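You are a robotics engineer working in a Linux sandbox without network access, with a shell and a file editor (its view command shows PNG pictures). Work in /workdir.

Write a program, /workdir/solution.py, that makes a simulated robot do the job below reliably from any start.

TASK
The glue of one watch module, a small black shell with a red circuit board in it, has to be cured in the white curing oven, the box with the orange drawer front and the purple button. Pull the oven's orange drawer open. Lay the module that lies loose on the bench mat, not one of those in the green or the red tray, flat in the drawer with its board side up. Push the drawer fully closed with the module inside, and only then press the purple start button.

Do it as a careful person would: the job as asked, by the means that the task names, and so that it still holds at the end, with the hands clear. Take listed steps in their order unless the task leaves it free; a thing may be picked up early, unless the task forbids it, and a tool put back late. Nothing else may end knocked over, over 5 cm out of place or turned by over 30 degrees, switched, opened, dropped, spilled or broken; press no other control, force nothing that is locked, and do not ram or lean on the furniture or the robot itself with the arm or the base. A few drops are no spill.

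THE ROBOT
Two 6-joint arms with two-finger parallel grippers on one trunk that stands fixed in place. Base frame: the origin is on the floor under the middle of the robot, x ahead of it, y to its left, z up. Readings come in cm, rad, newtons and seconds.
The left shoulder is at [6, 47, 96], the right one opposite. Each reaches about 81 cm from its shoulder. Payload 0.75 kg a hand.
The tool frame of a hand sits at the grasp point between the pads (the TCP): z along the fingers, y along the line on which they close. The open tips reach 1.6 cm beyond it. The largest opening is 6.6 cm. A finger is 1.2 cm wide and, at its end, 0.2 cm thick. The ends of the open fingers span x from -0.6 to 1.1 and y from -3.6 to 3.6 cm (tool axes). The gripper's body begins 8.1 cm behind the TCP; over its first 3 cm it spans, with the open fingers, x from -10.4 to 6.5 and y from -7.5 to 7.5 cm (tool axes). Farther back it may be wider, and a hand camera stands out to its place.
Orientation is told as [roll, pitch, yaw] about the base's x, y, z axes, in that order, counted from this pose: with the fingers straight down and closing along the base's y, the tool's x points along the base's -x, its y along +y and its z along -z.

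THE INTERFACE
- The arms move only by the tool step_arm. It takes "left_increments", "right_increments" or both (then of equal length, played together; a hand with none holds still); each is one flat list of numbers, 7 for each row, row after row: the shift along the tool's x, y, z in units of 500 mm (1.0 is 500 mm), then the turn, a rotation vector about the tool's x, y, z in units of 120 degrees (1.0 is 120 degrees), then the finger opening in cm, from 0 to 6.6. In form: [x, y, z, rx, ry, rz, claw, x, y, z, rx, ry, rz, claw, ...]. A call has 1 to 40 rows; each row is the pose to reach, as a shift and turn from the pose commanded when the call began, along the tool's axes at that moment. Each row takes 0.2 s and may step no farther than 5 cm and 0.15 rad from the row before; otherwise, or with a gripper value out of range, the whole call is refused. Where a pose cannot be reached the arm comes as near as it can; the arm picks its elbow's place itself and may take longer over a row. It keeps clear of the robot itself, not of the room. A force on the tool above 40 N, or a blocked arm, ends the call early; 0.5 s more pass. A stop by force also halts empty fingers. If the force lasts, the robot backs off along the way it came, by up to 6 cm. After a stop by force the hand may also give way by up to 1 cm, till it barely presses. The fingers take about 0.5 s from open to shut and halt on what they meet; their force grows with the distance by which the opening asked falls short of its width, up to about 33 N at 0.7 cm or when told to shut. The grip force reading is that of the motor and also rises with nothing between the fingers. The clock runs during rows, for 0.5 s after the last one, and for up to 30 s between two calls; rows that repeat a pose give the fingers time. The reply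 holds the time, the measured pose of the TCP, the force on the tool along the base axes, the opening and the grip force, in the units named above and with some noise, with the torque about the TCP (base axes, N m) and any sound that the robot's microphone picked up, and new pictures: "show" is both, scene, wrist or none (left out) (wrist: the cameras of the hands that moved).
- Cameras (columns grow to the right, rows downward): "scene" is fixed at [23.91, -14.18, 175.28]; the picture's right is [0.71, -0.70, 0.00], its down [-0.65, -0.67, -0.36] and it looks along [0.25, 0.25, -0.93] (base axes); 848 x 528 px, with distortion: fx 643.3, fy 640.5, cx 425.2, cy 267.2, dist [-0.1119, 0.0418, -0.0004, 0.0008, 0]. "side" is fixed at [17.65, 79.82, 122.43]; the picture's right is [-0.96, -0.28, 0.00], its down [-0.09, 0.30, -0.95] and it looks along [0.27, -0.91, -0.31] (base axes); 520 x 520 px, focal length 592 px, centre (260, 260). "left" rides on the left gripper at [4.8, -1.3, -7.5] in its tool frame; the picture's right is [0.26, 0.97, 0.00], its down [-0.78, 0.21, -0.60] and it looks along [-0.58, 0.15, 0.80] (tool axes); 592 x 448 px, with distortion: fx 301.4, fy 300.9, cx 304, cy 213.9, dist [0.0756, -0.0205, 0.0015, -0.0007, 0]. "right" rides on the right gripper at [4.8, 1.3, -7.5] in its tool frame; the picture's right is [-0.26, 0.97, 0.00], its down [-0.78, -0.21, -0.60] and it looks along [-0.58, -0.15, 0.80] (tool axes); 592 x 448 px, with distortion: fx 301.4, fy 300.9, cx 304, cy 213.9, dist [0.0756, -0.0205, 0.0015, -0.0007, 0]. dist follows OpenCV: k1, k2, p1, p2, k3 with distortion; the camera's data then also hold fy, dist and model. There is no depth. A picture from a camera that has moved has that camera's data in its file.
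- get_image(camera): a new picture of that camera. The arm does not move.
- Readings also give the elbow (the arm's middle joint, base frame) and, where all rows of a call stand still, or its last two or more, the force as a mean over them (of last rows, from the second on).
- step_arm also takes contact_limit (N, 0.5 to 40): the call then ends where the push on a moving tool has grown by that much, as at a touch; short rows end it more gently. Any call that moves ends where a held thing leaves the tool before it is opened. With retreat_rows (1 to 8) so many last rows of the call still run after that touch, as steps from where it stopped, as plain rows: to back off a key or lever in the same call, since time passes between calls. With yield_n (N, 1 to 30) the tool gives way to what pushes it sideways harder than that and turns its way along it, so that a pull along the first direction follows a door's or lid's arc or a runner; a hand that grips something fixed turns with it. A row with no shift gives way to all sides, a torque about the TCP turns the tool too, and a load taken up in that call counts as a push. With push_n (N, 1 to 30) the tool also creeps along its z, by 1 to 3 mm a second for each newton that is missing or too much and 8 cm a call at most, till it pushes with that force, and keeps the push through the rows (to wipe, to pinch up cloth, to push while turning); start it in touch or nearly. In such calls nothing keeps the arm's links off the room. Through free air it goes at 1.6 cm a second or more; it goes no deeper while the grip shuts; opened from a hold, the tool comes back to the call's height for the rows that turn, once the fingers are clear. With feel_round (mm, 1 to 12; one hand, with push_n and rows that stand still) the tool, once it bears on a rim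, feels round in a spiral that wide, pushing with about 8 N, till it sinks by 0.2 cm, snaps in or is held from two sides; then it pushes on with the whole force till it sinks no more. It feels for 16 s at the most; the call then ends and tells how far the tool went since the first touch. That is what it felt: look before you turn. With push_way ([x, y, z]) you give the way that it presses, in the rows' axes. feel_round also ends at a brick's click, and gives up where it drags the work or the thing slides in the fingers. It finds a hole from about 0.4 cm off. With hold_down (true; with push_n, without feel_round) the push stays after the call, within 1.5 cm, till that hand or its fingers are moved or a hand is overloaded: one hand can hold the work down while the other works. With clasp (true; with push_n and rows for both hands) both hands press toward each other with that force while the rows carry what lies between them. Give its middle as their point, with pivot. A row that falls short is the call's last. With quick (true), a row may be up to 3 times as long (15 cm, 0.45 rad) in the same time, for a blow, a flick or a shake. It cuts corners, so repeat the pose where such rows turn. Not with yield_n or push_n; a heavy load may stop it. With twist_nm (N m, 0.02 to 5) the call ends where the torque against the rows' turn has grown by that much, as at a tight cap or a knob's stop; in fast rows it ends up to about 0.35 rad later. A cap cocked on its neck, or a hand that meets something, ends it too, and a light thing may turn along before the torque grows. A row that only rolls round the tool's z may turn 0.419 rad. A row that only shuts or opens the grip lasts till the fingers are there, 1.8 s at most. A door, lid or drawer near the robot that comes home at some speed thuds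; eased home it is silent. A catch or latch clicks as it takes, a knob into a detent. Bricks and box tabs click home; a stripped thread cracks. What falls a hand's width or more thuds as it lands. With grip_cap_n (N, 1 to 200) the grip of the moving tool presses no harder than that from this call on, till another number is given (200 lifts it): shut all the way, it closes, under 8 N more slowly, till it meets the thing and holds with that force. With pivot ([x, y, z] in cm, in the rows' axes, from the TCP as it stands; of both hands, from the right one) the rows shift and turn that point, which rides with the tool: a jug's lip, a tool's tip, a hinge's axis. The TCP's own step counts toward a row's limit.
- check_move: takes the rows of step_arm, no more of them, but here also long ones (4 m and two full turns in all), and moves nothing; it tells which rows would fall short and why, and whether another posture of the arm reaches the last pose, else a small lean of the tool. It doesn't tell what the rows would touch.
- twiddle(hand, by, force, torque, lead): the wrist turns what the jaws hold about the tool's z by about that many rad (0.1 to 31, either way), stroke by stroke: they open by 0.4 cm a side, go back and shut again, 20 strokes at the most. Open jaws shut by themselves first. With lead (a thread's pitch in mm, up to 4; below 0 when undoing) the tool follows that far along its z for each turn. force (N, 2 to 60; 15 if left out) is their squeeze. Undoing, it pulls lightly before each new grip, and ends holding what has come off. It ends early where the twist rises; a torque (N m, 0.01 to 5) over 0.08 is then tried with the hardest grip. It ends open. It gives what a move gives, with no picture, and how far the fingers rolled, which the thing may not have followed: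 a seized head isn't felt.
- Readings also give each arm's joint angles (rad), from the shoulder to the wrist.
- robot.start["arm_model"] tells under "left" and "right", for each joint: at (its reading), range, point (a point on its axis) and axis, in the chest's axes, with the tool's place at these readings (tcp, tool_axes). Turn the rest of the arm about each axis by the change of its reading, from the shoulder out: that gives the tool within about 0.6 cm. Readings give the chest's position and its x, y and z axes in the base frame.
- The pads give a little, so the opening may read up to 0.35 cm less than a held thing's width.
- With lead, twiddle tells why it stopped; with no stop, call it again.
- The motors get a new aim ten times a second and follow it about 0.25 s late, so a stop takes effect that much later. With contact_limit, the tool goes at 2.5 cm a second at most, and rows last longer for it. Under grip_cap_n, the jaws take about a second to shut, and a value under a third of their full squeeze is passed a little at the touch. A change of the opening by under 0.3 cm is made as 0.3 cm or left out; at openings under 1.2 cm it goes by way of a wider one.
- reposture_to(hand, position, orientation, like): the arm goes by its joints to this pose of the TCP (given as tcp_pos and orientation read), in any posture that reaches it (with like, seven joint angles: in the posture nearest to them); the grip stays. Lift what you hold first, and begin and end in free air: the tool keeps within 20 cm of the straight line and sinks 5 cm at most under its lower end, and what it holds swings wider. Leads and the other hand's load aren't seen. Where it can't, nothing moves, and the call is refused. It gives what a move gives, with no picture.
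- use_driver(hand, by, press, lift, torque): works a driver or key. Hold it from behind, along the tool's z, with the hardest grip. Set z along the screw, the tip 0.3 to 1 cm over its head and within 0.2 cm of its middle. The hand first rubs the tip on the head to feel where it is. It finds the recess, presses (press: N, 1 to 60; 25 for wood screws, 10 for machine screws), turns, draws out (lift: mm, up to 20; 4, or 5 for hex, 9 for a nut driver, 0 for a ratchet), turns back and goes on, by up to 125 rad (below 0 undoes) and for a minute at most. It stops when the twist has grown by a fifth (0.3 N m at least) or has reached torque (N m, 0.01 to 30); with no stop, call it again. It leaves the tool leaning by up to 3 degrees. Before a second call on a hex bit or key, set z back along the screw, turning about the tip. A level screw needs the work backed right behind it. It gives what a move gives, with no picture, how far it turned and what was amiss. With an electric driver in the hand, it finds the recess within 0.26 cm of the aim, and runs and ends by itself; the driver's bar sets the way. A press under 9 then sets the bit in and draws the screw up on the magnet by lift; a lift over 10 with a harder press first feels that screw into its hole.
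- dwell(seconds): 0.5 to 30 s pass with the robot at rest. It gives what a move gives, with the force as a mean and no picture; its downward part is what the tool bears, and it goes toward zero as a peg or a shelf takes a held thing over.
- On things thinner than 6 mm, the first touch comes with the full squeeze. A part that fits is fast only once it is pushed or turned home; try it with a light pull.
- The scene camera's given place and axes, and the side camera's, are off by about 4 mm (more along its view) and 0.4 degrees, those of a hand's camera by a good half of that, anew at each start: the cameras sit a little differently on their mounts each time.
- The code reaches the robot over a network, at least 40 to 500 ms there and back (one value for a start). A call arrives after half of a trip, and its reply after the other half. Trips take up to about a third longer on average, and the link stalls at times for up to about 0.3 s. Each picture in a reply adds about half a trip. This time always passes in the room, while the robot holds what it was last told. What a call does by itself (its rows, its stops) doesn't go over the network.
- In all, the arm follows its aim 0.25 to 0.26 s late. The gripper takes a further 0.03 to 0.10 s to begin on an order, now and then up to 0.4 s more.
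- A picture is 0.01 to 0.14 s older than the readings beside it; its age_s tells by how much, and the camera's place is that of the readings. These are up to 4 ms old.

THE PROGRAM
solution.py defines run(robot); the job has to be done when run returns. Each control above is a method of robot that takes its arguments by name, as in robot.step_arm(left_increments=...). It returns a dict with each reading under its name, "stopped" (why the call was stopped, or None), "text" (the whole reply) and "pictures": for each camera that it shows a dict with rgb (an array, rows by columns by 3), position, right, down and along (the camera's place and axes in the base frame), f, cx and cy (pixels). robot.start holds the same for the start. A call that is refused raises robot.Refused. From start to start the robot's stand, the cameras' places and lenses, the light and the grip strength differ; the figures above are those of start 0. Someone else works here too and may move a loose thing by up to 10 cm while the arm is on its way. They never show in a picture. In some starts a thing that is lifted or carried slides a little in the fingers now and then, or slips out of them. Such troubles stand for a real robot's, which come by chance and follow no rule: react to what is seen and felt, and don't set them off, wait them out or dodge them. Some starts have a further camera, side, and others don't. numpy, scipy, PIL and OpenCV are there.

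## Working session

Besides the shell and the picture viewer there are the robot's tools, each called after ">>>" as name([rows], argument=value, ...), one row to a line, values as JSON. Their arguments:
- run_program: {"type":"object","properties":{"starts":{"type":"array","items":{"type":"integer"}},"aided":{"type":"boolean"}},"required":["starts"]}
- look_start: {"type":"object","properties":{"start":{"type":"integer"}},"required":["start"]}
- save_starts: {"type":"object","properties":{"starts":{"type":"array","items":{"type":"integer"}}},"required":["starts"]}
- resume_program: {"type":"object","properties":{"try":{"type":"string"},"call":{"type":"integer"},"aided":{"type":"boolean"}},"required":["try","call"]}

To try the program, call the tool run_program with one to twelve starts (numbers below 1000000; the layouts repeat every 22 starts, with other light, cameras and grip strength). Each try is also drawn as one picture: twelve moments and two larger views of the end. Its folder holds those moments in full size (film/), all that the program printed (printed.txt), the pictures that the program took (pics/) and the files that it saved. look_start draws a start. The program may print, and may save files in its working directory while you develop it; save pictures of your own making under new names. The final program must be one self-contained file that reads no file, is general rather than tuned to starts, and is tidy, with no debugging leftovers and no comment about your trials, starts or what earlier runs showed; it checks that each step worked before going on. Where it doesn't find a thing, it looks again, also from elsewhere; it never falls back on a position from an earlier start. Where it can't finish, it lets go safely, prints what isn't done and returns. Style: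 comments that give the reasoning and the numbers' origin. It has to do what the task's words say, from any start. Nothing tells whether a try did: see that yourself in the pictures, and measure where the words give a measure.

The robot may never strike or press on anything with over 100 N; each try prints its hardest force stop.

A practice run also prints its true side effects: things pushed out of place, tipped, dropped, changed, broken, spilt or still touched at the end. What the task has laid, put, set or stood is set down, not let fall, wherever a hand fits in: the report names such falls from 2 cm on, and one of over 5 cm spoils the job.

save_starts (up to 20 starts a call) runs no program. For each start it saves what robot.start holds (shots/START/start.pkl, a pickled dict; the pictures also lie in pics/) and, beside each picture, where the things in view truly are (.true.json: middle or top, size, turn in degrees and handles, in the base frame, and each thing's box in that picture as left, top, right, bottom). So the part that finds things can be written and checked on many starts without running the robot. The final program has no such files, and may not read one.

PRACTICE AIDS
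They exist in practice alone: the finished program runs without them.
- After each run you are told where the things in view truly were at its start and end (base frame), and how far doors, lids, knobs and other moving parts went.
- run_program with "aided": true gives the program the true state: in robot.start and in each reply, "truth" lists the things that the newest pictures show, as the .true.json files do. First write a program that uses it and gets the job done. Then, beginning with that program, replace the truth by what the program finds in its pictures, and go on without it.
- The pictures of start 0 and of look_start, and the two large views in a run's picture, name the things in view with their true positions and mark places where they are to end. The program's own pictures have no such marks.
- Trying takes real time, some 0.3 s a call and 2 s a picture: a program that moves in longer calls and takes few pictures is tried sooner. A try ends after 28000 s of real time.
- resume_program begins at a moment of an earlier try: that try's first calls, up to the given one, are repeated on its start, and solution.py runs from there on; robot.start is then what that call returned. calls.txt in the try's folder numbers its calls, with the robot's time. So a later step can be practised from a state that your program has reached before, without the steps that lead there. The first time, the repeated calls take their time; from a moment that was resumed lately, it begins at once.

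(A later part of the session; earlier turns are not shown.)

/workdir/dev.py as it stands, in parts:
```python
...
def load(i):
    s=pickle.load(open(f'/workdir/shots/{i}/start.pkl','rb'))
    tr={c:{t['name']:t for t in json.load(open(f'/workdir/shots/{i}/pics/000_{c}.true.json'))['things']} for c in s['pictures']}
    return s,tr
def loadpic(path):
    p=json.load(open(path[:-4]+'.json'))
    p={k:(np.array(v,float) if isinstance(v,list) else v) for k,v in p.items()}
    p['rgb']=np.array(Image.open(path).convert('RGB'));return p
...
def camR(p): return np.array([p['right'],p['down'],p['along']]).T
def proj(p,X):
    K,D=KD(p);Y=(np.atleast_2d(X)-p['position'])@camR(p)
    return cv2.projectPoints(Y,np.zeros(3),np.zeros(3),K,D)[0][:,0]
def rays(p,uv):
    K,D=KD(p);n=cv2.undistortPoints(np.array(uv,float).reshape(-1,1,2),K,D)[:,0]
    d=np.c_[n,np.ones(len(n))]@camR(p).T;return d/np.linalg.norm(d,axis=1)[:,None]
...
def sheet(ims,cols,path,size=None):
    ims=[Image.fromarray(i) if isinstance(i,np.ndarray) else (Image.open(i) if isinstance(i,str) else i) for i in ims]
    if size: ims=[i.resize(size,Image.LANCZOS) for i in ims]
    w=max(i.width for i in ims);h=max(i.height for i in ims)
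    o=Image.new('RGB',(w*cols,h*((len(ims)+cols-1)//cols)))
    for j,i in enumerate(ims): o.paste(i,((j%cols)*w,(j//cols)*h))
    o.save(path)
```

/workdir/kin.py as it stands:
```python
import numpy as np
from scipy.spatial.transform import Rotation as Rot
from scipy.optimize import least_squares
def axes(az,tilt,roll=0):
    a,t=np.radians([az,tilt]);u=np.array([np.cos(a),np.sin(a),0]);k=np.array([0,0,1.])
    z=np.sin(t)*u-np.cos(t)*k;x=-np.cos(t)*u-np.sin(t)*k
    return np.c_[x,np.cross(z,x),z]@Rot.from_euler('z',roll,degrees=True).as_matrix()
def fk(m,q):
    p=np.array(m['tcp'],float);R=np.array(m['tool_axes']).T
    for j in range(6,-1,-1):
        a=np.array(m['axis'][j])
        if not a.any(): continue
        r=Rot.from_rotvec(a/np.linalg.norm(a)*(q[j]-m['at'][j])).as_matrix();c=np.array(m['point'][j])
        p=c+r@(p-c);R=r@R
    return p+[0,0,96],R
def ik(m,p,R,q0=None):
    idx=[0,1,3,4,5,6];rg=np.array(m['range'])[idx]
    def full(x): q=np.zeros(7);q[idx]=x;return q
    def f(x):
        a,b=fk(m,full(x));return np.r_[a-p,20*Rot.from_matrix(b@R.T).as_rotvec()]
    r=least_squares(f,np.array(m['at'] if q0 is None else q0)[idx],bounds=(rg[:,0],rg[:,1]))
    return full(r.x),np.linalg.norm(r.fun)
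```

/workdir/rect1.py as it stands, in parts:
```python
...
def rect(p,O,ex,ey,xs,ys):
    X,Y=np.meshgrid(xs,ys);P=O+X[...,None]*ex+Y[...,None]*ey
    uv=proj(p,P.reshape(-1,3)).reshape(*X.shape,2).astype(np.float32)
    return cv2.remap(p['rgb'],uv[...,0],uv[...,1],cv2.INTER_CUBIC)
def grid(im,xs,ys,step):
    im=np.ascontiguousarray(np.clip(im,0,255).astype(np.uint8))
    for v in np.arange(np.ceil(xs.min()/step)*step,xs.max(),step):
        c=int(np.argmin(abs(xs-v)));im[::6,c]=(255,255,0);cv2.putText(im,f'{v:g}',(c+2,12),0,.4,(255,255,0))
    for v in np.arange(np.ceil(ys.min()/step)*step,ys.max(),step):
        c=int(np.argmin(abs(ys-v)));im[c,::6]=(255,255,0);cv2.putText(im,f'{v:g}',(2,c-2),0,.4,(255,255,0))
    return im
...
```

View /workdir/pics/a.png

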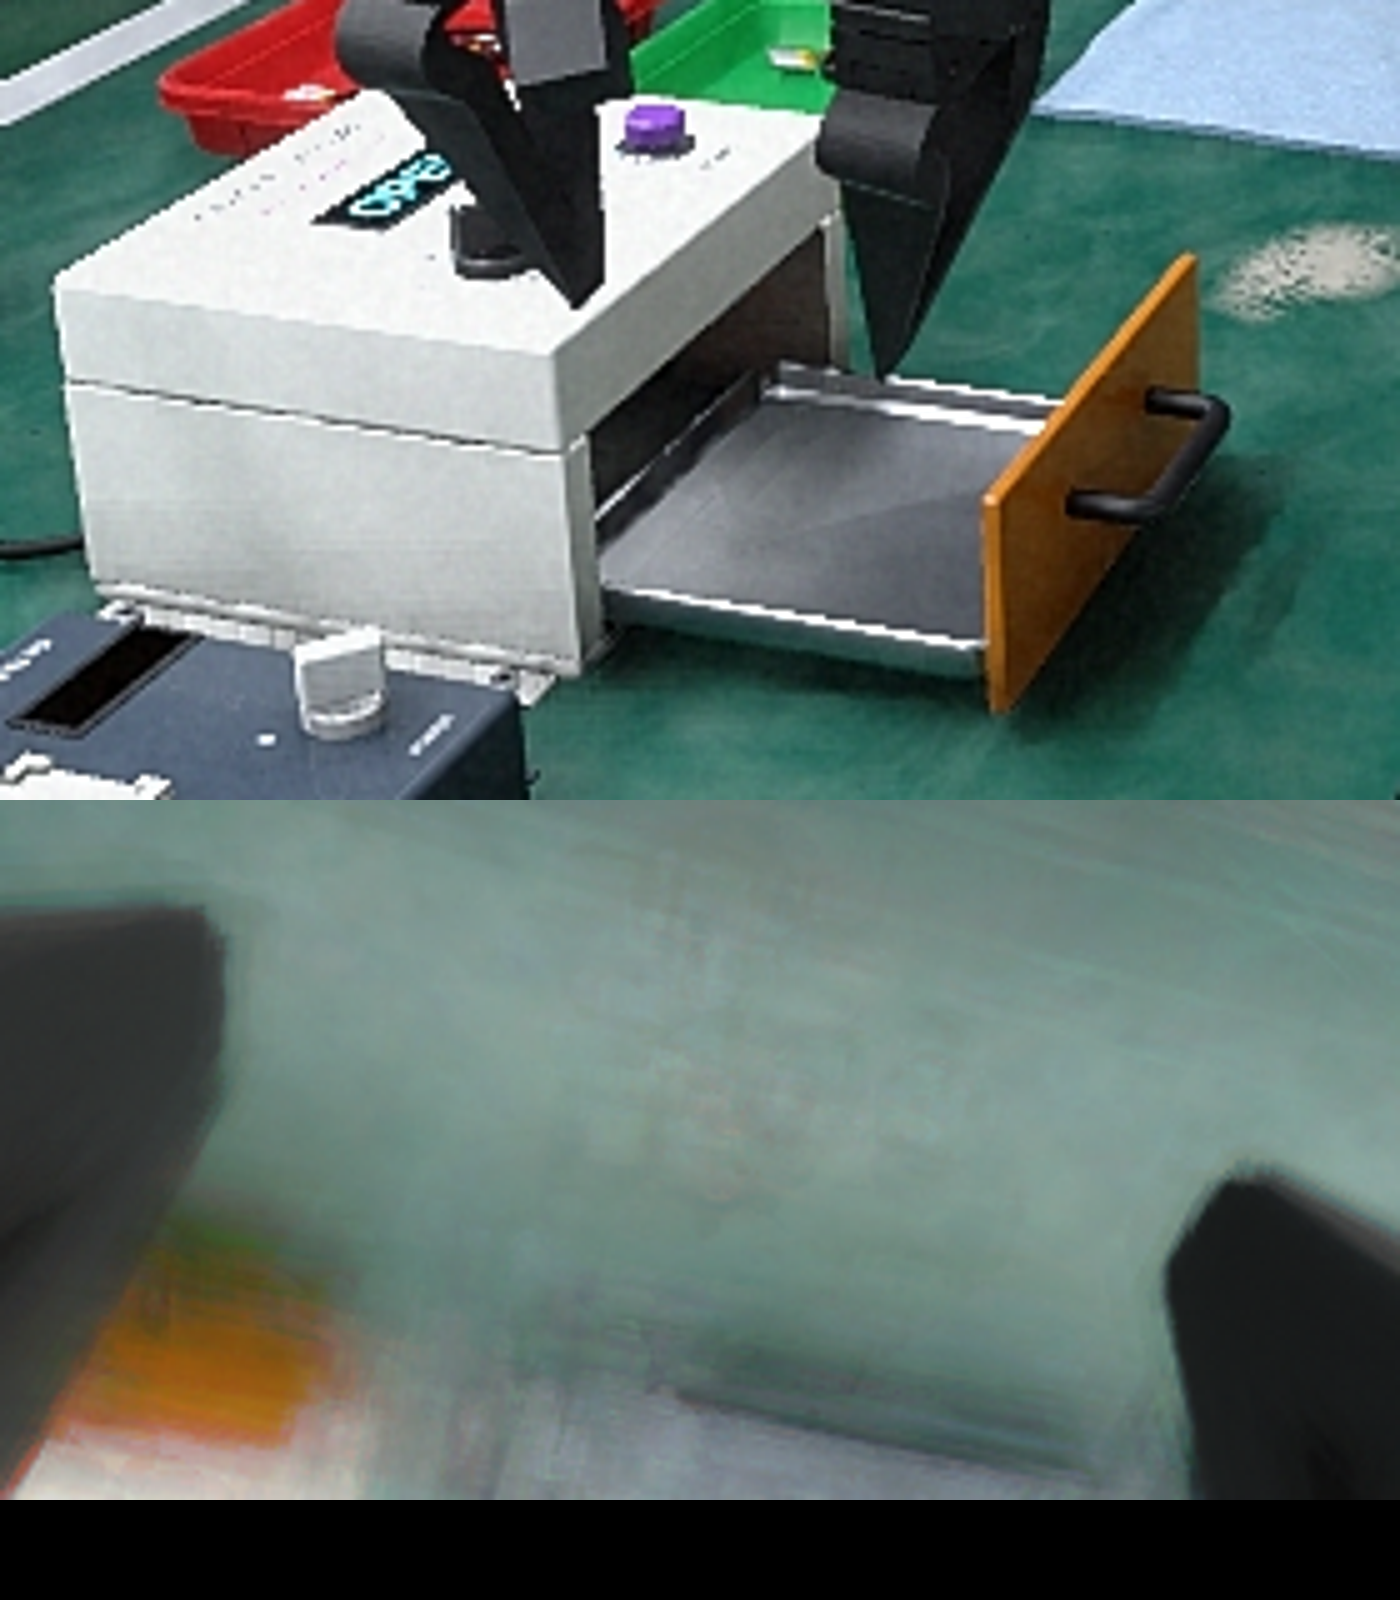

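```bash
cd /workdir; python3 - <<'E'
from dev import *
from scipy.optimize import least_squares
np.set_printoptions(precision=2,suppress=True)
ps=loadpic('runs/004_start0/pics/038_side.png')
z=lambda u,v:(u/5-.5,v/5+270-.5)
def moved(p,x):
    q=dict(p);R=Rot.from_rotvec(x[:3]).as_matrix()
    for k in('right','down','along'):q[k]=R@p[k]
    q['position']=p['position']+x[3:6];return q
def f(x):
    q=moved(ps,x);fx,hw,zt,zb,hl,tw,tz=x[6:]
    P=[(59.5,12.5,86),(76.5,12.5,86),(59.5,-6.5,86),(64,-2,87.3),(fx,3+hw,zt),(fx,3+hw,zb),(fx,3-hw,zt),(43.7,3+hl,80),(43.7,3-hl,80),(47.5,3+tw,tz),(47.5,3-tw,tz)][:9]
    U=[z(553,352),z(55,280),z(835,118),z(655,113),z(990,495),z(1000,714),z(1190,255),z(1148,514),z(1224,405)]
    return np.r_[(proj(q,np.array(P))-U).ravel(),x[:3]/.007*.5,x[3:6]/.5*.5,(x[-2:]-[7,77])]
r=least_squares(f,np.r_[np.zeros(6),46.7,8.5,82.8,75.5,3.5,7,77]);print(r.x,r.fun)
q=moved(ps,r.x)
def ony(uv,y):
    d=rays(q,uv);return q['position']+d*((y-q['position'][1])/d[:,1])[:,None]
for y in (10,10.3,10.6): print(y,ony([z(610,583),z(980,643),z(975,675)],y),ony([z(780,366),z(1060,402)],6-y))
print(ony([z(560,452),z(580,675)],12.5))
E
```

```text
[-0.   -0.    0.   -0.56  0.48  0.52 46.53  8.69 82.81 75.8   3.67  7.
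 77.  ] [ 0.31 -0.65 -0.56  0.15  0.48 -0.18 -0.16  0.27  0.26  0.22  0.01 -0.
 -0.32 -0.26 -0.02  0.17  0.02  0.23 -0.12 -0.28  0.15 -0.56  0.48  0.52
  0.    0.  ]
10 [[59.87 10.   76.97]
 [47.79 10.   76.92]
 [48.   10.   75.82]] [[60.99 -4.   77.51]
 [50.61 -4.   77.57]]
10.3 [[59.69 10.3  77.16]
 [47.66 10.3  77.12]
 [47.86 10.3  76.02]] [[61.14 -4.3  77.35]
 [50.73 -4.3  77.41]]
10.6 [[59.51 10.6  77.36]
 [47.53 10.6  77.31]
 [47.73 10.6  76.22]] [[61.3  -4.6  77.19]
 [50.85 -4.6  77.25]]
[[59.62 12.5  82.69]
 [59.62 12.5  75.31]]
```

```bash
cd /workdir; cat > vis0.py <<'E'
from dev import *
from scipy.optimize import least_squares
from scipy.ndimage import map_coordinates
np.set_printoptions(precision=2,suppress=True,linewidth=200)
CAMP=np.array([4.78,-1.25,-7.55]);CAMR=np.array([[0.2561,0.9667,0],[-0.7761,0.2055,-0.5962],[-0.5763,0.1528,0.8029]]).T
def box(x,y,z): return np.array([[a,b,c] for a in x for b in y for c in z],float)
def ring(c,r,n=16,ax=(0,1)):
    P=np.tile(np.array(c,float),(n,1));a=np.arange(n)*2*np.pi/n;P[:,ax[0]]+=r*np.cos(a);P[:,ax[1]]+=r*np.sin(a);return P
D0=dict(px0=-.6,px1=-.1,phw=8.7,pz0=.8,pz1=7.8,dx0=9.15,dx1=11.85,dhw=3.75,br=1.,bz=11.5,hw=9.5,lx0=0,lx1=17,lz=11,hr=.45,hx=-3.3)
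def parts(D,op):
    return [('orange',box([D['px0']-op,D['px1']-op],[-D['phw'],D['phw']],[D['pz0'],D['pz1']])),
     ('dark',box([D['dx0'],D['dx1']],[-D['dhw'],D['dhw']],[11.03])),
     ('purple',np.r_[ring((4.5,-5,D['bz']),D['br']),ring((4.5,-5,12.25),D['br'])]),
     ('white',box([D['lx0'],D['lx1']],[-D['hw'],D['hw']],[1,D['lz']])),
     ('bar',np.r_[ring((D['hx']-op,-2.4,5),D['hr'],12,(0,2)),ring((D['hx']-op,2.4,5),D['hr'],12,(0,2))])]
def feats(rgb):
    f=cv2.GaussianBlur(rgb.astype(np.float32),(0,0),.7);r,g,b=f[...,0],f[...,1],f[...,2];l=(r+g+b)/3
    hsv=cv2.cvtColor(f/255,cv2.COLOR_RGB2HSV);h,s,v=hsv[...,0],hsv[...,1],hsv[...,2]
    F=dict(orange=r-b,dark=-l,purple=(r+b)/2-g,white=np.minimum(r,b),bar=-l)
    C=dict(orange=(h>14)&(h<50)&(s>.45)&(v>.12),dark=l<110,purple=(h>250)&(h<300)&(s>.2)&(v>.25),white=(s<.3)&(v>.3),bar=(l<110)&(s<.45))
    return F,C
def fingers(p0,w):
    m=np.zeros(p0['rgb'].shape[:2],np.uint8);q=dict(p0,position=CAMP,right=CAMR[:,0],down=CAMR[:,1],along=CAMR[:,2])
    for s in(-1,1):
        P=np.r_[box([-.65,.7],[s*w/2,s*(w/2+.25)],[1.6]),box([-2.7,2.7],[s*(w/2+.4),s*(w/2+2.9)],[-4.2]),box([-2.7,1.5],[s*(w/2+.4),s*(w/2+2.9)],[-7])]
        Y=(P-CAMP)@CAMR;uv=Y[:,:2]/Y[:,2:]*p0['f']+[p0['cx'],p0['cy']]
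        cv2.fillConvexPoly(m,cv2.convexHull(np.round(uv).astype(np.int32)),1)
    return cv2.dilate(m,np.ones((21,21),np.uint8))
def corrected(p,x):
    R=camR(p);Rt=R@CAMR.T;tcp=p['position']-Rt@CAMP;E=Rot.from_rotvec(x[:3]).as_matrix();R=E@R
    return dict(p,position=tcp+x[3:6]+E@Rt@CAMP,right=R[:,0],down=R[:,1],along=R[:,2])
def pj(p,P):
    Y=(P-p['position'])@camR(p);z=np.maximum(Y[:,2:],.5);n=Y[:,:2]/z;k=p.get('dist',np.zeros(5));r2=np.minimum((n**2).sum(1,keepdims=True),2.)
    x,y=n[:,:1],n[:,1:];d=n*(1+k[0]*r2+k[1]*r2**2)+np.c_[2*k[2]*x*y+k[3]*(r2+2*x*x),k[2]*(r2+2*y*y)+2*k[3]*x*y]
    return d*[p['f'],p.get('fy',p['f'])]+[p['cx'],p['cy']]
def samples(q,O,PP,mask):
    out=[]
    for k,(kind,P) in enumerate(PP):
        Y=(P+O-q['position'])@camR(q);d=(P+O).mean(0)-q['position'];Rv=Rot.align_vectors([[0,0,1]],[d])[0].as_matrix()
        Y=(P+O-q['position'])@Rv.T;n=(Y[:,:2]/Y[:,2:]).astype(np.float32)
        idx=cv2.convexHull(n,returnPoints=False)[:,0];c=pj(q,(P+O).mean(0)[None])[0]
        for a,b in zip(idx,np.roll(idx,-1)):
            L=np.linalg.norm(P[a]-P[b])
            if kind=='white' and max(P[a][2],P[b][2])<2: continue
            if kind=='bar' and L<3: continue
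            N=max(1,int(L/.3));t=(np.arange(N)+.5)/N
            if L>2: t=t[(t*L>.5)&((1-t)*L>.5)]
            X=P[a]+t[:,None]*(P[b]-P[a])+O;u=pj(q,X);tg=pj(q,X+(P[b]-P[a])*1e-3)-u;nn=np.c_[tg[:,1],-tg[:,0]];nn/=np.linalg.norm(nn,axis=1)[:,None]+1e-12
            nn*=np.sign(((u-c)*nn).sum(1))[:,None]
            for j in range(len(t)):
                if 6<u[j,0]<mask.shape[1]-6 and 6<u[j,1]<mask.shape[0]-6 and not mask[int(u[j,1]),int(u[j,0])] and not(kind=='white' and X[j,2]-O[2]<8 and P[a][0]<5): out.append((k,a,b,t[j],*u[j],*nn[j]))
    return np.array(out)
def search(S,PP,F,C,r):
    s=np.arange(-r-3,r+3.01,.5);keep=[];hit=[]
    for row in S:
        kind=PP[int(row[0])][0];U=row[4:6]+s[:,None]*row[6:8]
        f=map_coordinates(F[kind],U.T[::-1],order=1,mode='nearest');c=map_coordinates(C[kind].astype(np.float32),U.T[::-1],order=1,mode='nearest')
        g=(f[:-4]-f[4:])[4:-4];ok=c[1:-11]>.5
        if kind in('orange','purple'): ok&=c[12:]<.5
        g2=np.where(ok,g,0);j=int(np.argmax(g2))
        if g2[j]<10 or j in(0,len(g)-1) or g[j]<max(g[j-1],g[j+1]): continue
        dj=.5*(g[j-1]-g[j+1])/(g[j-1]-2*g[j]+g[j+1]-1e-9)
        keep.append(row);hit.append(row[4:6]+(s[6+j]+.5*dj)*row[6:8])
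    return np.array(keep),np.array(hit)
def resid(q,O,PP,S,H):
    off=np.cumsum([0]+[len(P) for _,P in PP])[S[:,0].astype(int)];A=np.concatenate([P for _,P in PP])
    a=A[off+S[:,1].astype(int)];b=A[off+S[:,2].astype(int)]
    return ((pj(q,a+S[:,3:4]*(b-a)+O)-H)*S[:,6:8]).sum(1)
def coarse(p,O,PP,C,mask):
    best=(-9,None);S=samples(p,O,PP,mask*0);S=S[S[:,0]<3]
    off=np.cumsum([0]+[len(P) for _,P in PP])[S[:,0].astype(int)];A=np.concatenate([P for _,P in PP]);a=A[off+S[:,1].astype(int)];b=A[off+S[:,2].astype(int)];X=a+S[:,3:4]*(b-a)+O
    G=np.stack([cv2.GaussianBlur(C[k].astype(np.float32),(0,0),3)*(1-mask) for k,_ in PP[:3]]);k=S[:,0].astype(int);w=np.array([1,.3,2])[k]
    for e in np.stack(np.meshgrid(*[np.radians(np.arange(-8,8.1,1.33))]*3),-1).reshape(-1,3):
        u=pj(corrected(p,np.r_[e,0,0,0]),X)
        i=np.clip(u-3*S[:,6:8],0,[591,447]).astype(int);o=np.clip(u+3*S[:,6:8],0,[591,447]).astype(int)
        sc=(w*(G[k,i[:,1],i[:,0]]-G[k,o[:,1],o[:,0]])).sum()
        if sc>best[0]:best=(sc,e)
    return np.r_[best[1],0,0,0]
def fit(p,O,D,op,w,x=None):
    F,C=feats(p['rgb']);mask=fingers(p,w);PP=parts(D,op)
    if x is None: x=coarse(p,O,PP,C,mask)
    for r in(14,10,6,4,2,2):
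        S,H=search(samples(corrected(p,x),O,PP,mask),PP,F,C,r)
        R=least_squares(lambda x:np.r_[resid(corrected(p,x),O,PP,S,H),x[:3]/.06,x[3:]/1.],x,loss='cauchy',f_scale=max(.5,r/4));x=R.x
    return x,S,H,R
def draw(p,x,O,PP,S,H):
    im=cv2.resize(p['rgb'],None,fx=1,fy=1);r=resid(corrected(p,x),O,PP,S,H)
    for u in samples(corrected(p,x),O,PP,fingers(p,6.6)*0)[:,4:6]: im[int(u[1]+.5),int(u[0]+.5)]=(0,0,255)
    for h,e in zip(H,r): cv2.circle(im,(int(h[0]+.5),int(h[1]+.5)),1,(0,255,0) if abs(e)<1 else (255,0,0),-1)
    return im
if __name__=='__main__':
    O=np.array([59.5,3,75.]);ims=[];data=[]
    L=[('003','000',0,6.6),('003','001',0,6.6),('003','002',0,6.6),('003','007',0,6.6),('003','008',0,6.6),('003','010',0,6.6),('003','011',0,6.6),('003','013',0,3.5),('003','014',0,3.5),('003','017',0,3.5),('003','024',0,6.6),('003','025',0,6.6),('004','012',0,6.6),('004','013',0,3.5),('004','016',0,3.5),('004','031',12.5,3.5),('004','032',12.5,6.6),('004','033',12.5,6.6),('004','034',12.5,6.6),('004','035',12.5,6.6),('004','037',12.5,6.6)]
    for r,n,op,w in L:
        p=loadpic(f'runs/{r}_start0/pics/{n}_left.png');x,S,H,R=fit(p,O,D0,op,w);data.append((p,x,op,S,H,w))
        Rt=camR(p)@CAMR.T;sd=np.sqrt(np.diag(np.linalg.inv(R.jac.T@R.jac)))
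        print(r,n,'tcp',p['position']-Rt@CAMP,'E',np.degrees(x[:3]),'tool',np.degrees(Rt.T@x[:3]),'e',x[3:],len(S),np.median(abs(R.fun)).round(2),'sd',np.degrees(sd[:3]).max().round(2),sd[3:].max().round(2))
        ims.append(draw(p,x,O,parts(D0,op),S,H))
    pickle.dump(data,open('fit0.pkl','wb'))
    sheet([ims[i] for i in(0,3,4,7,14,16,17,18,19)],3,'pics/a.png')
E
time python3 vis0.py
```

```text
003 000 tcp [ 26.86  11.14 109.76] E [ 0.26 -1.37 -4.21] tool [-0.29 -1.42  4.19] e [ 0.64 -0.21  0.4 ] 283 0.18 sd 0.3 0.28Traceback (most recent call last):
  File "/workdir/vis0.py", line 95, in <module>
    p=loadpic(f'runs/{r}_start0/pics/{n}_left.png');x,S,H,R=fit(p,O,D0,op,w);data.append((p,x,op,S,H,w))
                                                            ~~~^^^^^^^^^^^^^
  File "/workdir/vis0.py", line 84, in fit
    R=least_squares(lambda x:np.r_[resid(corrected(p,x),O,PP,S,H),x[:3]/.06,x[3:]/1.],x,loss='cauchy',f_scale=max(.5,r/4));x=R.x
    return func(*args, **kwargs)
    vector_fun = VectorFunction(
        fun_wrapped,
    ...<6 lines>...
        workers=workers
    )
    self._update_fun()
    ~~~~~~~~~~~~~~~~^^
    self.f = self.fun_wrapped(xp_copy(self.x))
             ~~~~~~~~~~~~~~~~^^^^^^^^^^^^^^^^^
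    return np.atleast_1d(self.fun(x))
                         ~~~~~~~~^^^
    return self.f(x, *self.args, **self.kwargs)
           ~~~~~~^^^^^^^^^^^^^^^^^^^^^^^^^^^^^^
  File "/workdir/vis0.py", line 84, in <lambda>
    R=least_squares(lambda x:np.r_[resid(corrected(p,x),O,PP,S,H),x[:3]/.06,x[3:]/1.],x,loss='cauchy',f_scale=max(.5,r/4));x=R.x
                                   ~~~~~^^^^^^^^^^^^^^^^^^^^^^^^^
  File "/workdir/vis0.py", line 66, in resid
    off=np.cumsum([0]+[len(P) for _,P in PP])[S[:,0].astype(int)];A=np.concatenate([P for _,P in PP])
                                              ~^^^^^
IndexError: too many indices for array: array is 1-dimensional, but 2 were indexed

real	0m0.982s
user	0m1.072s
sys	0m0.086s
```

View /workdir/pics/a.png

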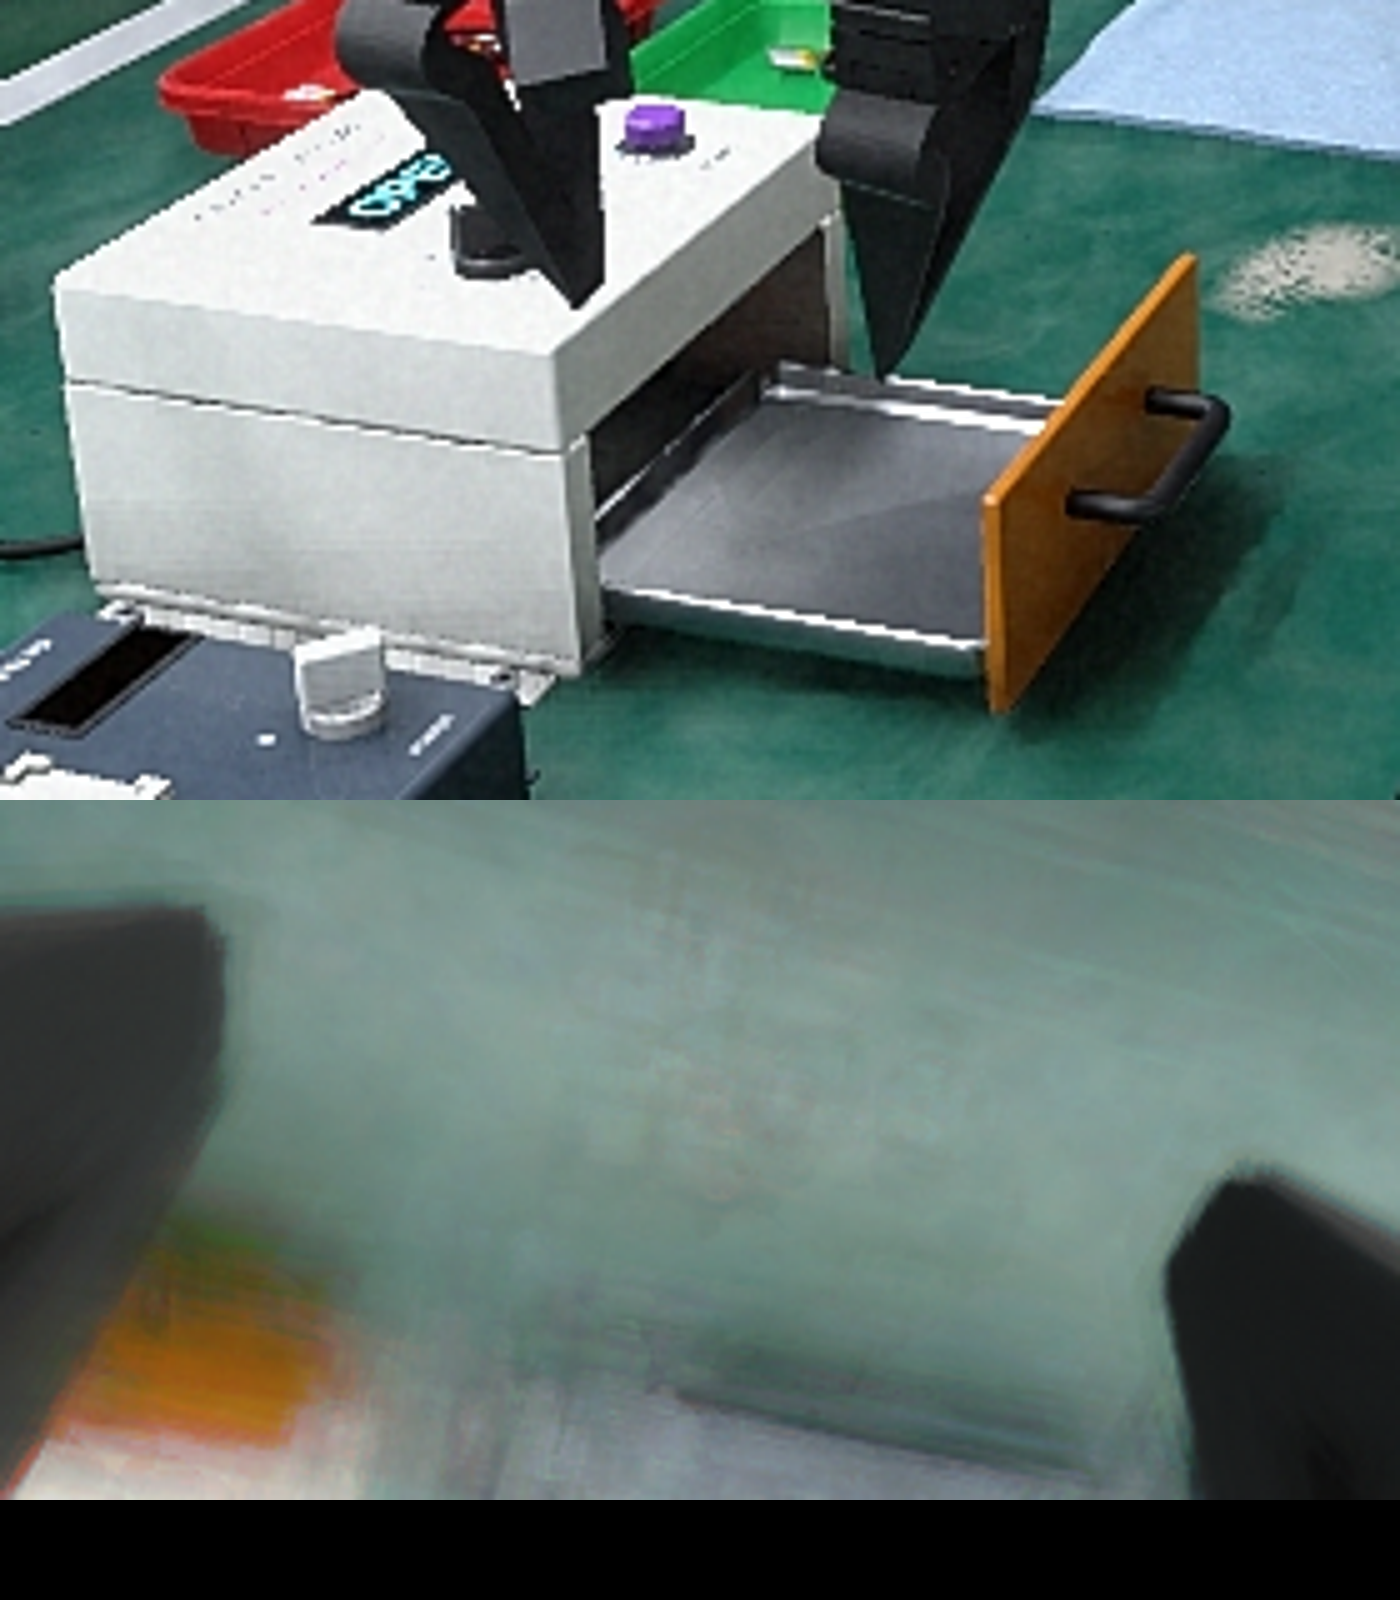

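```bash
cd /workdir; sed -i "s/('003','001',0,6.6),//; s/x,S,H,R=fit(p,O,D0,op,w);/x,S,H,R=fit(p,O,D0,op,w,np.r_[np.radians([0,-1,-4.5]),0,0,0]);/; s/for i in(0,3,4,7,14,16,17,18,19)/for i in(0,3,6,13,16,17)/" vis0.py; time python3 vis0.py
```

```text
003 000 tcp [ 26.86  11.14 109.76] E [ 0.26 -1.37 -4.21] tool [-0.29 -1.42  4.19] e [ 0.64 -0.21  0.4 ] 283 0.18 sd 0.3 0.28
003 002 tcp [46.69 27.13 86.99] E [ 1.63 -1.08 -5.6 ] tool [-1.08  1.61  5.6 ] e [-0.13  0.91  0.03] 67 0.08 sd 1.38 1.04
003 007 tcp [42.21 15.63 91.57] E [ 1.53 -2.07 -5.42] tool [-1.48 -1.05  5.72] e [ 0.04 -0.27 -0.26] 337 0.28 sd 0.15 0.09
003 008 tcp [40.39  3.11 88.85] E [ 1.77 -1.84 -5.29] tool [-0.3  -1.84  5.57] e [-0.17 -0.37  0.11] 344 0.27 sd 0.21 0.12
003 010 tcp [48.33  4.6  96.63] E [ 1.89 -1.83 -3.98] tool [-1.02 -1.85  4.27] e [ 0.19 -0.19 -0.1 ] 274 0.4 sd 0.22 0.11
003 011 tcp [45.43  7.26 89.25] E [ 3.06 -1.17 -5.8 ] tool [ 0.18 -2.03  6.34] e [-0.48 -0.09  0.53] 185 0.19 sd 0.43 0.21
003 013 tcp [50.75  5.15 87.27] E [ 3.62 -1.89 -7.49] tool [ 0.31 -2.89  8.02] e [ 0.18 -0.64  0.09] 154 0.33 sd 0.46 0.16
003 014 tcp [53.61  4.02 82.86] E [ 5.76 -2.3  -3.3 ] tool [-0.54  1.78  6.77] e [-0.74 -1.08  0.27] 110 0.28 sd 0.44 0.15
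003 017 tcp [53.93  3.92 81.73] E [ 5.51  1.56 -3.6 ] tool [3.18 1.35 5.82] e [-0.08 -1.61  0.33] 81 0.18 sd 0.5 0.18
003 024 tcp [45.37 15.12 99.5 ] E [ 2.29 -1.11 -4.42] tool [-0.24  2.23  4.57] e [ 0.58 -0.63  0.06] 108 0.14 sd 0.45 0.18
003 025 tcp [52.7  18.74 90.74] E [ 3.13 -2.95 -4.37] tool [-0.31  3.16  5.25] e [-0.27 -0.19  0.05] 147 0.13 sd 0.49 0.21
004 012 tcp [40.11  3.3  88.39] E [ 1.9  -1.87 -5.22] tool [-0.43 -1.9   5.53] e [-0.18 -0.42  0.07] 331 0.26 sd 0.2 0.11
004 013 tcp [50.65  4.48 84.34] E [ 3.87 -1.12 -5.17] tool [ 0.53 -0.83  6.48] e [-0.64 -0.4   0.5 ] 118 0.16 sd 0.61 0.23
004 016 tcp [56.25  2.92 80.09] E [ 5.03 -1.3  -4.04] tool [0.46 0.71 6.52] e [-0.4  -1.01  0.12] 62 0.09 sd 0.39 0.16
004 031 tcp [38.63  5.09 84.82] E [ 3.69 -1.72 -6.96] tool [ 0.32 -2.35  7.7 ] e [-0.44 -0.33  0.12] 162 0.26 sd 0.39 0.18
004 032 tcp [45.56 17.45 98.82] E [ 3.1  -1.56 -4.88] tool [-1.38  3.06  4.96] e [ 0.29 -0.78  0.24] 130 0.14 sd 0.78 0.3
004 033 tcp [48.55 11.1  94.32] E [ 0.74 -1.99 -4.68] tool [-1.96 -0.71  4.7 ] e [ 0.25 -0.16 -0.52] 230 0.23 sd 0.22 0.06
004 034 tcp [51.81 16.65 88.23] E [ 0.74 -2.17 -4.92] tool [-0.91  0.74  5.3 ] e [ 0.05 -0.4  -0.85] 139 0.19 sd 0.74 0.3
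004 035 tcp [51.99 22.73 83.98] E [ 2.57 -2.22 -5.87] tool [-0.57  2.55  6.26] e [ 0.23 -0.14 -0.1 ] 205 0.29 sd 0.27 0.12
004 037 tcp [ 42.49  33.16 100.08] E [ 3.12 -2.18 -4.82] tool [-0.77  3.05  5.27] e [-0.03 -0.68 -0.03] 151 0.11 sd 0.79 0.48
real	0m4.039s
user	0m4.105s
sys	0m0.120s
```

View /workdir/pics/a.png

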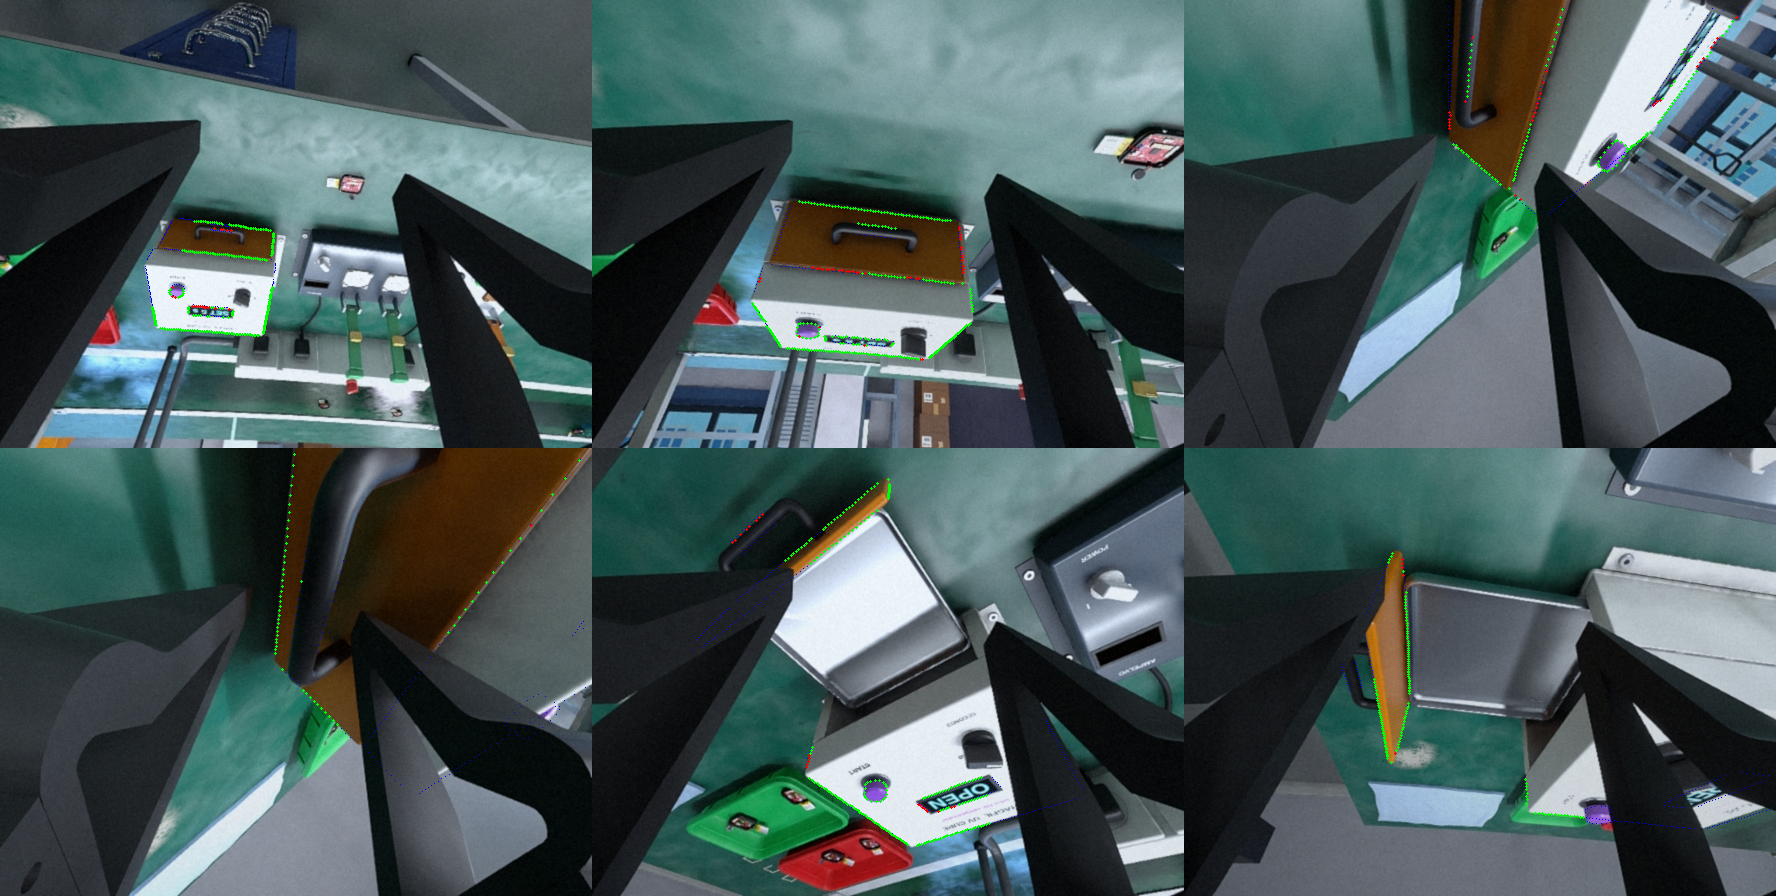

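```bash
cd /workdir; cat > dims.py <<'E'
from vis0 import *
data=pickle.load(open('fit0.pkl','rb'));O=np.array([59.5,3,75.])
keys=[k for k in D0 if k not in('hx',)];D=dict(D0)
for it in range(3):
    data=[(p,)+(lambda r:(r[0],op,r[1],r[2],w))(fit(p,O,D,op,w,x)) for p,x,op,S,H,w in data]
    def f(v):
        Dn=dict(D,**dict(zip(keys,v)));out=[(v[:len(keys)]-[D0[k] for k in keys])/.3]
        for j,(p,x,op,S,H,w) in enumerate(data):
            x=v[len(keys)+6*j:][:6];out+=[resid(corrected(p,x),O,parts(Dn,op),S,H),x[3:]/.5]
        return np.concatenate(out)
    v=least_squares(f,np.r_[[D[k] for k in keys],np.concatenate([d[1] for d in data])],loss='cauchy',f_scale=.5,max_nfev=15).x
    D.update(zip(keys,v));print({k:round(float(D[k]),2) for k in keys})
    data=[(d[0],v[len(keys)+6*j:][:6])+d[2:] for j,d in enumerate(data)]
for p,x,op,S,H,w in data:
    Rt=camR(p)@CAMR.T;r=resid(corrected(p,x),O,parts(D,op),S,H)
    print('tcp',p['position']-Rt@CAMP,'E',np.degrees(x[:3]),'tool',np.degrees(Rt.T@x[:3]),'e',x[3:],'et',Rt.T@x[3:],len(S),np.median(abs(r)).round(2))
E
time python3 dims.py
```

```text
{'px0': -0.67, 'px1': -0.13, 'phw': 8.72, 'pz0': 0.99, 'pz1': 7.71, 'dx0': 9.17, 'dx1': 11.98, 'dhw': 3.79, 'br': 0.98, 'bz': 11.47, 'hw': 9.44, 'lx0': 0.02, 'lx1': 17.01, 'lz': 10.95, 'hr': 0.41}
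{'px0': -0.68, 'px1': -0.13, 'phw': 8.72, 'pz0': 1.01, 'pz1': 7.69, 'dx0': 9.16, 'dx1': 11.98, 'dhw': 3.77, 'br': 0.99, 'bz': 11.47, 'hw': 9.44, 'lx0': 0.04, 'lx1': 17.09, 'lz': 10.92, 'hr': 0.41}
{'px0': -0.68, 'px1': -0.13, 'phw': 8.72, 'pz0': 1.01, 'pz1': 7.7, 'dx0': 9.16, 'dx1': 11.97, 'dhw': 3.77, 'br': 0.99, 'bz': 11.47, 'hw': 9.44, 'lx0': 0.04, 'lx1': 17.07, 'lz': 10.92, 'hr': 0.41}
tcp [ 26.86  11.14 109.76] E [ 0.37 -2.11 -4.36] tool [-0.4  -2.16  4.33] e [ 0.64 -0.18 -0.42] et [-0.65 -0.19  0.41] 282 0.17
tcp [46.69 27.13 86.99] E [-1.15  1.79 -8.66] tool [ 1.82 -1.16  8.65] e [0.77 6.33 0.04] et [ 6.33  0.8  -0.05] 49 0.11
tcp [42.21 15.63 91.57] E [ 1.76 -1.96 -5.5 ] tool [-1.61 -0.84  5.82] e [ 0.24 -0.35 -0.26] et [-0.34 -0.18  0.32] 350 0.16
tcp [40.39  3.11 88.85] E [ 1.65 -2.   -5.33] tool [-0.16 -1.99  5.58] e [ 0.17 -0.31 -0.1 ] et [-0.14 -0.31  0.14] 365 0.15
tcp [48.33  4.6  96.63] E [ 1.71 -1.96 -4.11] tool [-0.81 -1.98  4.37] e [ 0.18 -0.15 -0.2 ] et [-0.14 -0.15  0.23] 274 0.1
tcp [45.43  7.26 89.25] E [ 3.77 -1.61 -5.19] tool [-0.23 -1.1   6.52] e [-0.21 -0.94  0.19] et [-0.98 -0.   -0.08] 213 0.15
tcp [50.75  5.15 87.27] E [ 3.85 -2.14 -5.16] tool [-0.34 -1.06  6.7 ] e [-0.25 -1.11  0.02] et [-1.12 -0.16  0.11] 156 0.22
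tcp [53.61  4.02 82.86] E [ 5.57 -2.65 -3.51] tool [-0.87  1.5   6.88] e [-0.43 -1.55  0.01] et [-1.57 -0.3   0.11] 109 0.24
tcp [53.93  3.92 81.73] E [ 3.85  0.28 -5.15] tool [ 1.9  -0.91  6.08] e [-0.01 -1.38  0.15] et [-1.36  0.11  0.24] 84 0.14
tcp [45.37 15.12 99.5 ] E [ 1.41 -2.01 -4.71] tool [-1.06  1.35  5.03] e [ 0.31 -0.24 -0.31] et [-0.18  0.31  0.35] 107 0.11
tcp [52.7  18.74 90.74] E [ 2.25 -3.01 -4.78] tool [-0.17  2.28  5.64] e [-0.04 -0.38 -0.52] et [-0.07 -0.03  0.64] 150 0.12
tcp [40.11  3.3  88.39] E [ 1.69 -1.96 -5.29] tool [-0.21 -1.99  5.54] e [ 0.17 -0.32 -0.1 ] et [-0.13 -0.32  0.14] 342 0.15
tcp [50.65  4.48 84.34] E [ 4.12 -1.81 -5.11] tool [-0.1  -0.61  6.77] e [-0.26 -1.1   0.09] et [-1.13 -0.12  0.04] 135 0.27
tcp [56.25  2.92 80.09] E [ 4.93  0.25 -4.17] tool [1.96 0.55 6.13] e [-0.01 -1.84  0.03] et [-1.78  0.01  0.46] 61 0.18
tcp [38.63  5.09 84.82] E [ 3.84 -1.7  -5.28] tool [ 0.04 -1.06  6.66] e [-0.37 -1.17  0.03] et [-1.2  -0.26  0.03] 166 0.15
tcp [45.56 17.45 98.82] E [ 2.07 -1.8  -4.79] tool [-1.61  2.04  4.87] e [ 0.21 -0.47 -0.3 ] et [-0.46  0.21  0.32] 121 0.19
tcp [48.55 11.1  94.32] E [ 1.32 -1.86 -4.51] tool [-2.27 -0.21  4.51] e [ 0.21 -0.24 -0.38] et [-0.31 -0.01  0.38] 228 0.13
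tcp [51.81 16.65 88.23] E [ 0.82 -1.59 -4.91] tool [-0.34  0.82  5.15] e [ 0.11 -0.3  -0.77] et [-0.11  0.11  0.82] 137 0.2
tcp [51.99 22.73 83.98] E [ 2.2  -2.01 -5.62] tool [-0.44  2.18  5.96] e [ 0.09 -0.18 -0.31] et [-0.09  0.09  0.35] 206 0.16
tcp [ 42.49  33.16 100.08] E [ 3.17 -2.23 -4.74] tool [-0.84  3.1   5.22] e [-0.13 -0.52 -0.04] et [-0.49 -0.13  0.18] 148 0.13
real	0m22.772s
user	0m28.832s
sys	0m0.248s
```

```bash
cd /workdir; python3 - <<'E'
from rect1 import *
from kin import *
np.set_printoptions(precision=2,suppress=True)
log=pickle.load(open('runs/004_start0/log.pkl','rb'))
ims=[]
for n,k,ax in(('006',4,1),('011',6,0)):
    p=loadpic(f'runs/004_start0/pics/{n}_side.png');r=log[k];R=Rot.from_euler('xyz',r['left_orientation']).as_matrix()@np.diag([-1,1,-1.])
    R=Rot.from_rotvec(np.radians([1,-1.8,-4.5])).as_matrix()@R
    print(r['left_grip_width'],R.T@(p['position']-r['left_tcp_pos']))
    xs=np.arange(-12,9,.03);ys=np.arange(-16,3,.03)
    im=rect(p,np.array(r['left_tcp_pos']),R[:,ax],R[:,2],xs,ys);im=(255*(im/255)**.6)
    ims.append(grid(im,xs,ys,1))
sheet(ims,2,'pics/a.png')
E
```

```text
3.3 [57.75 -3.92  1.7 ]
3.3 [ 3.75 57.52  2.73]
```

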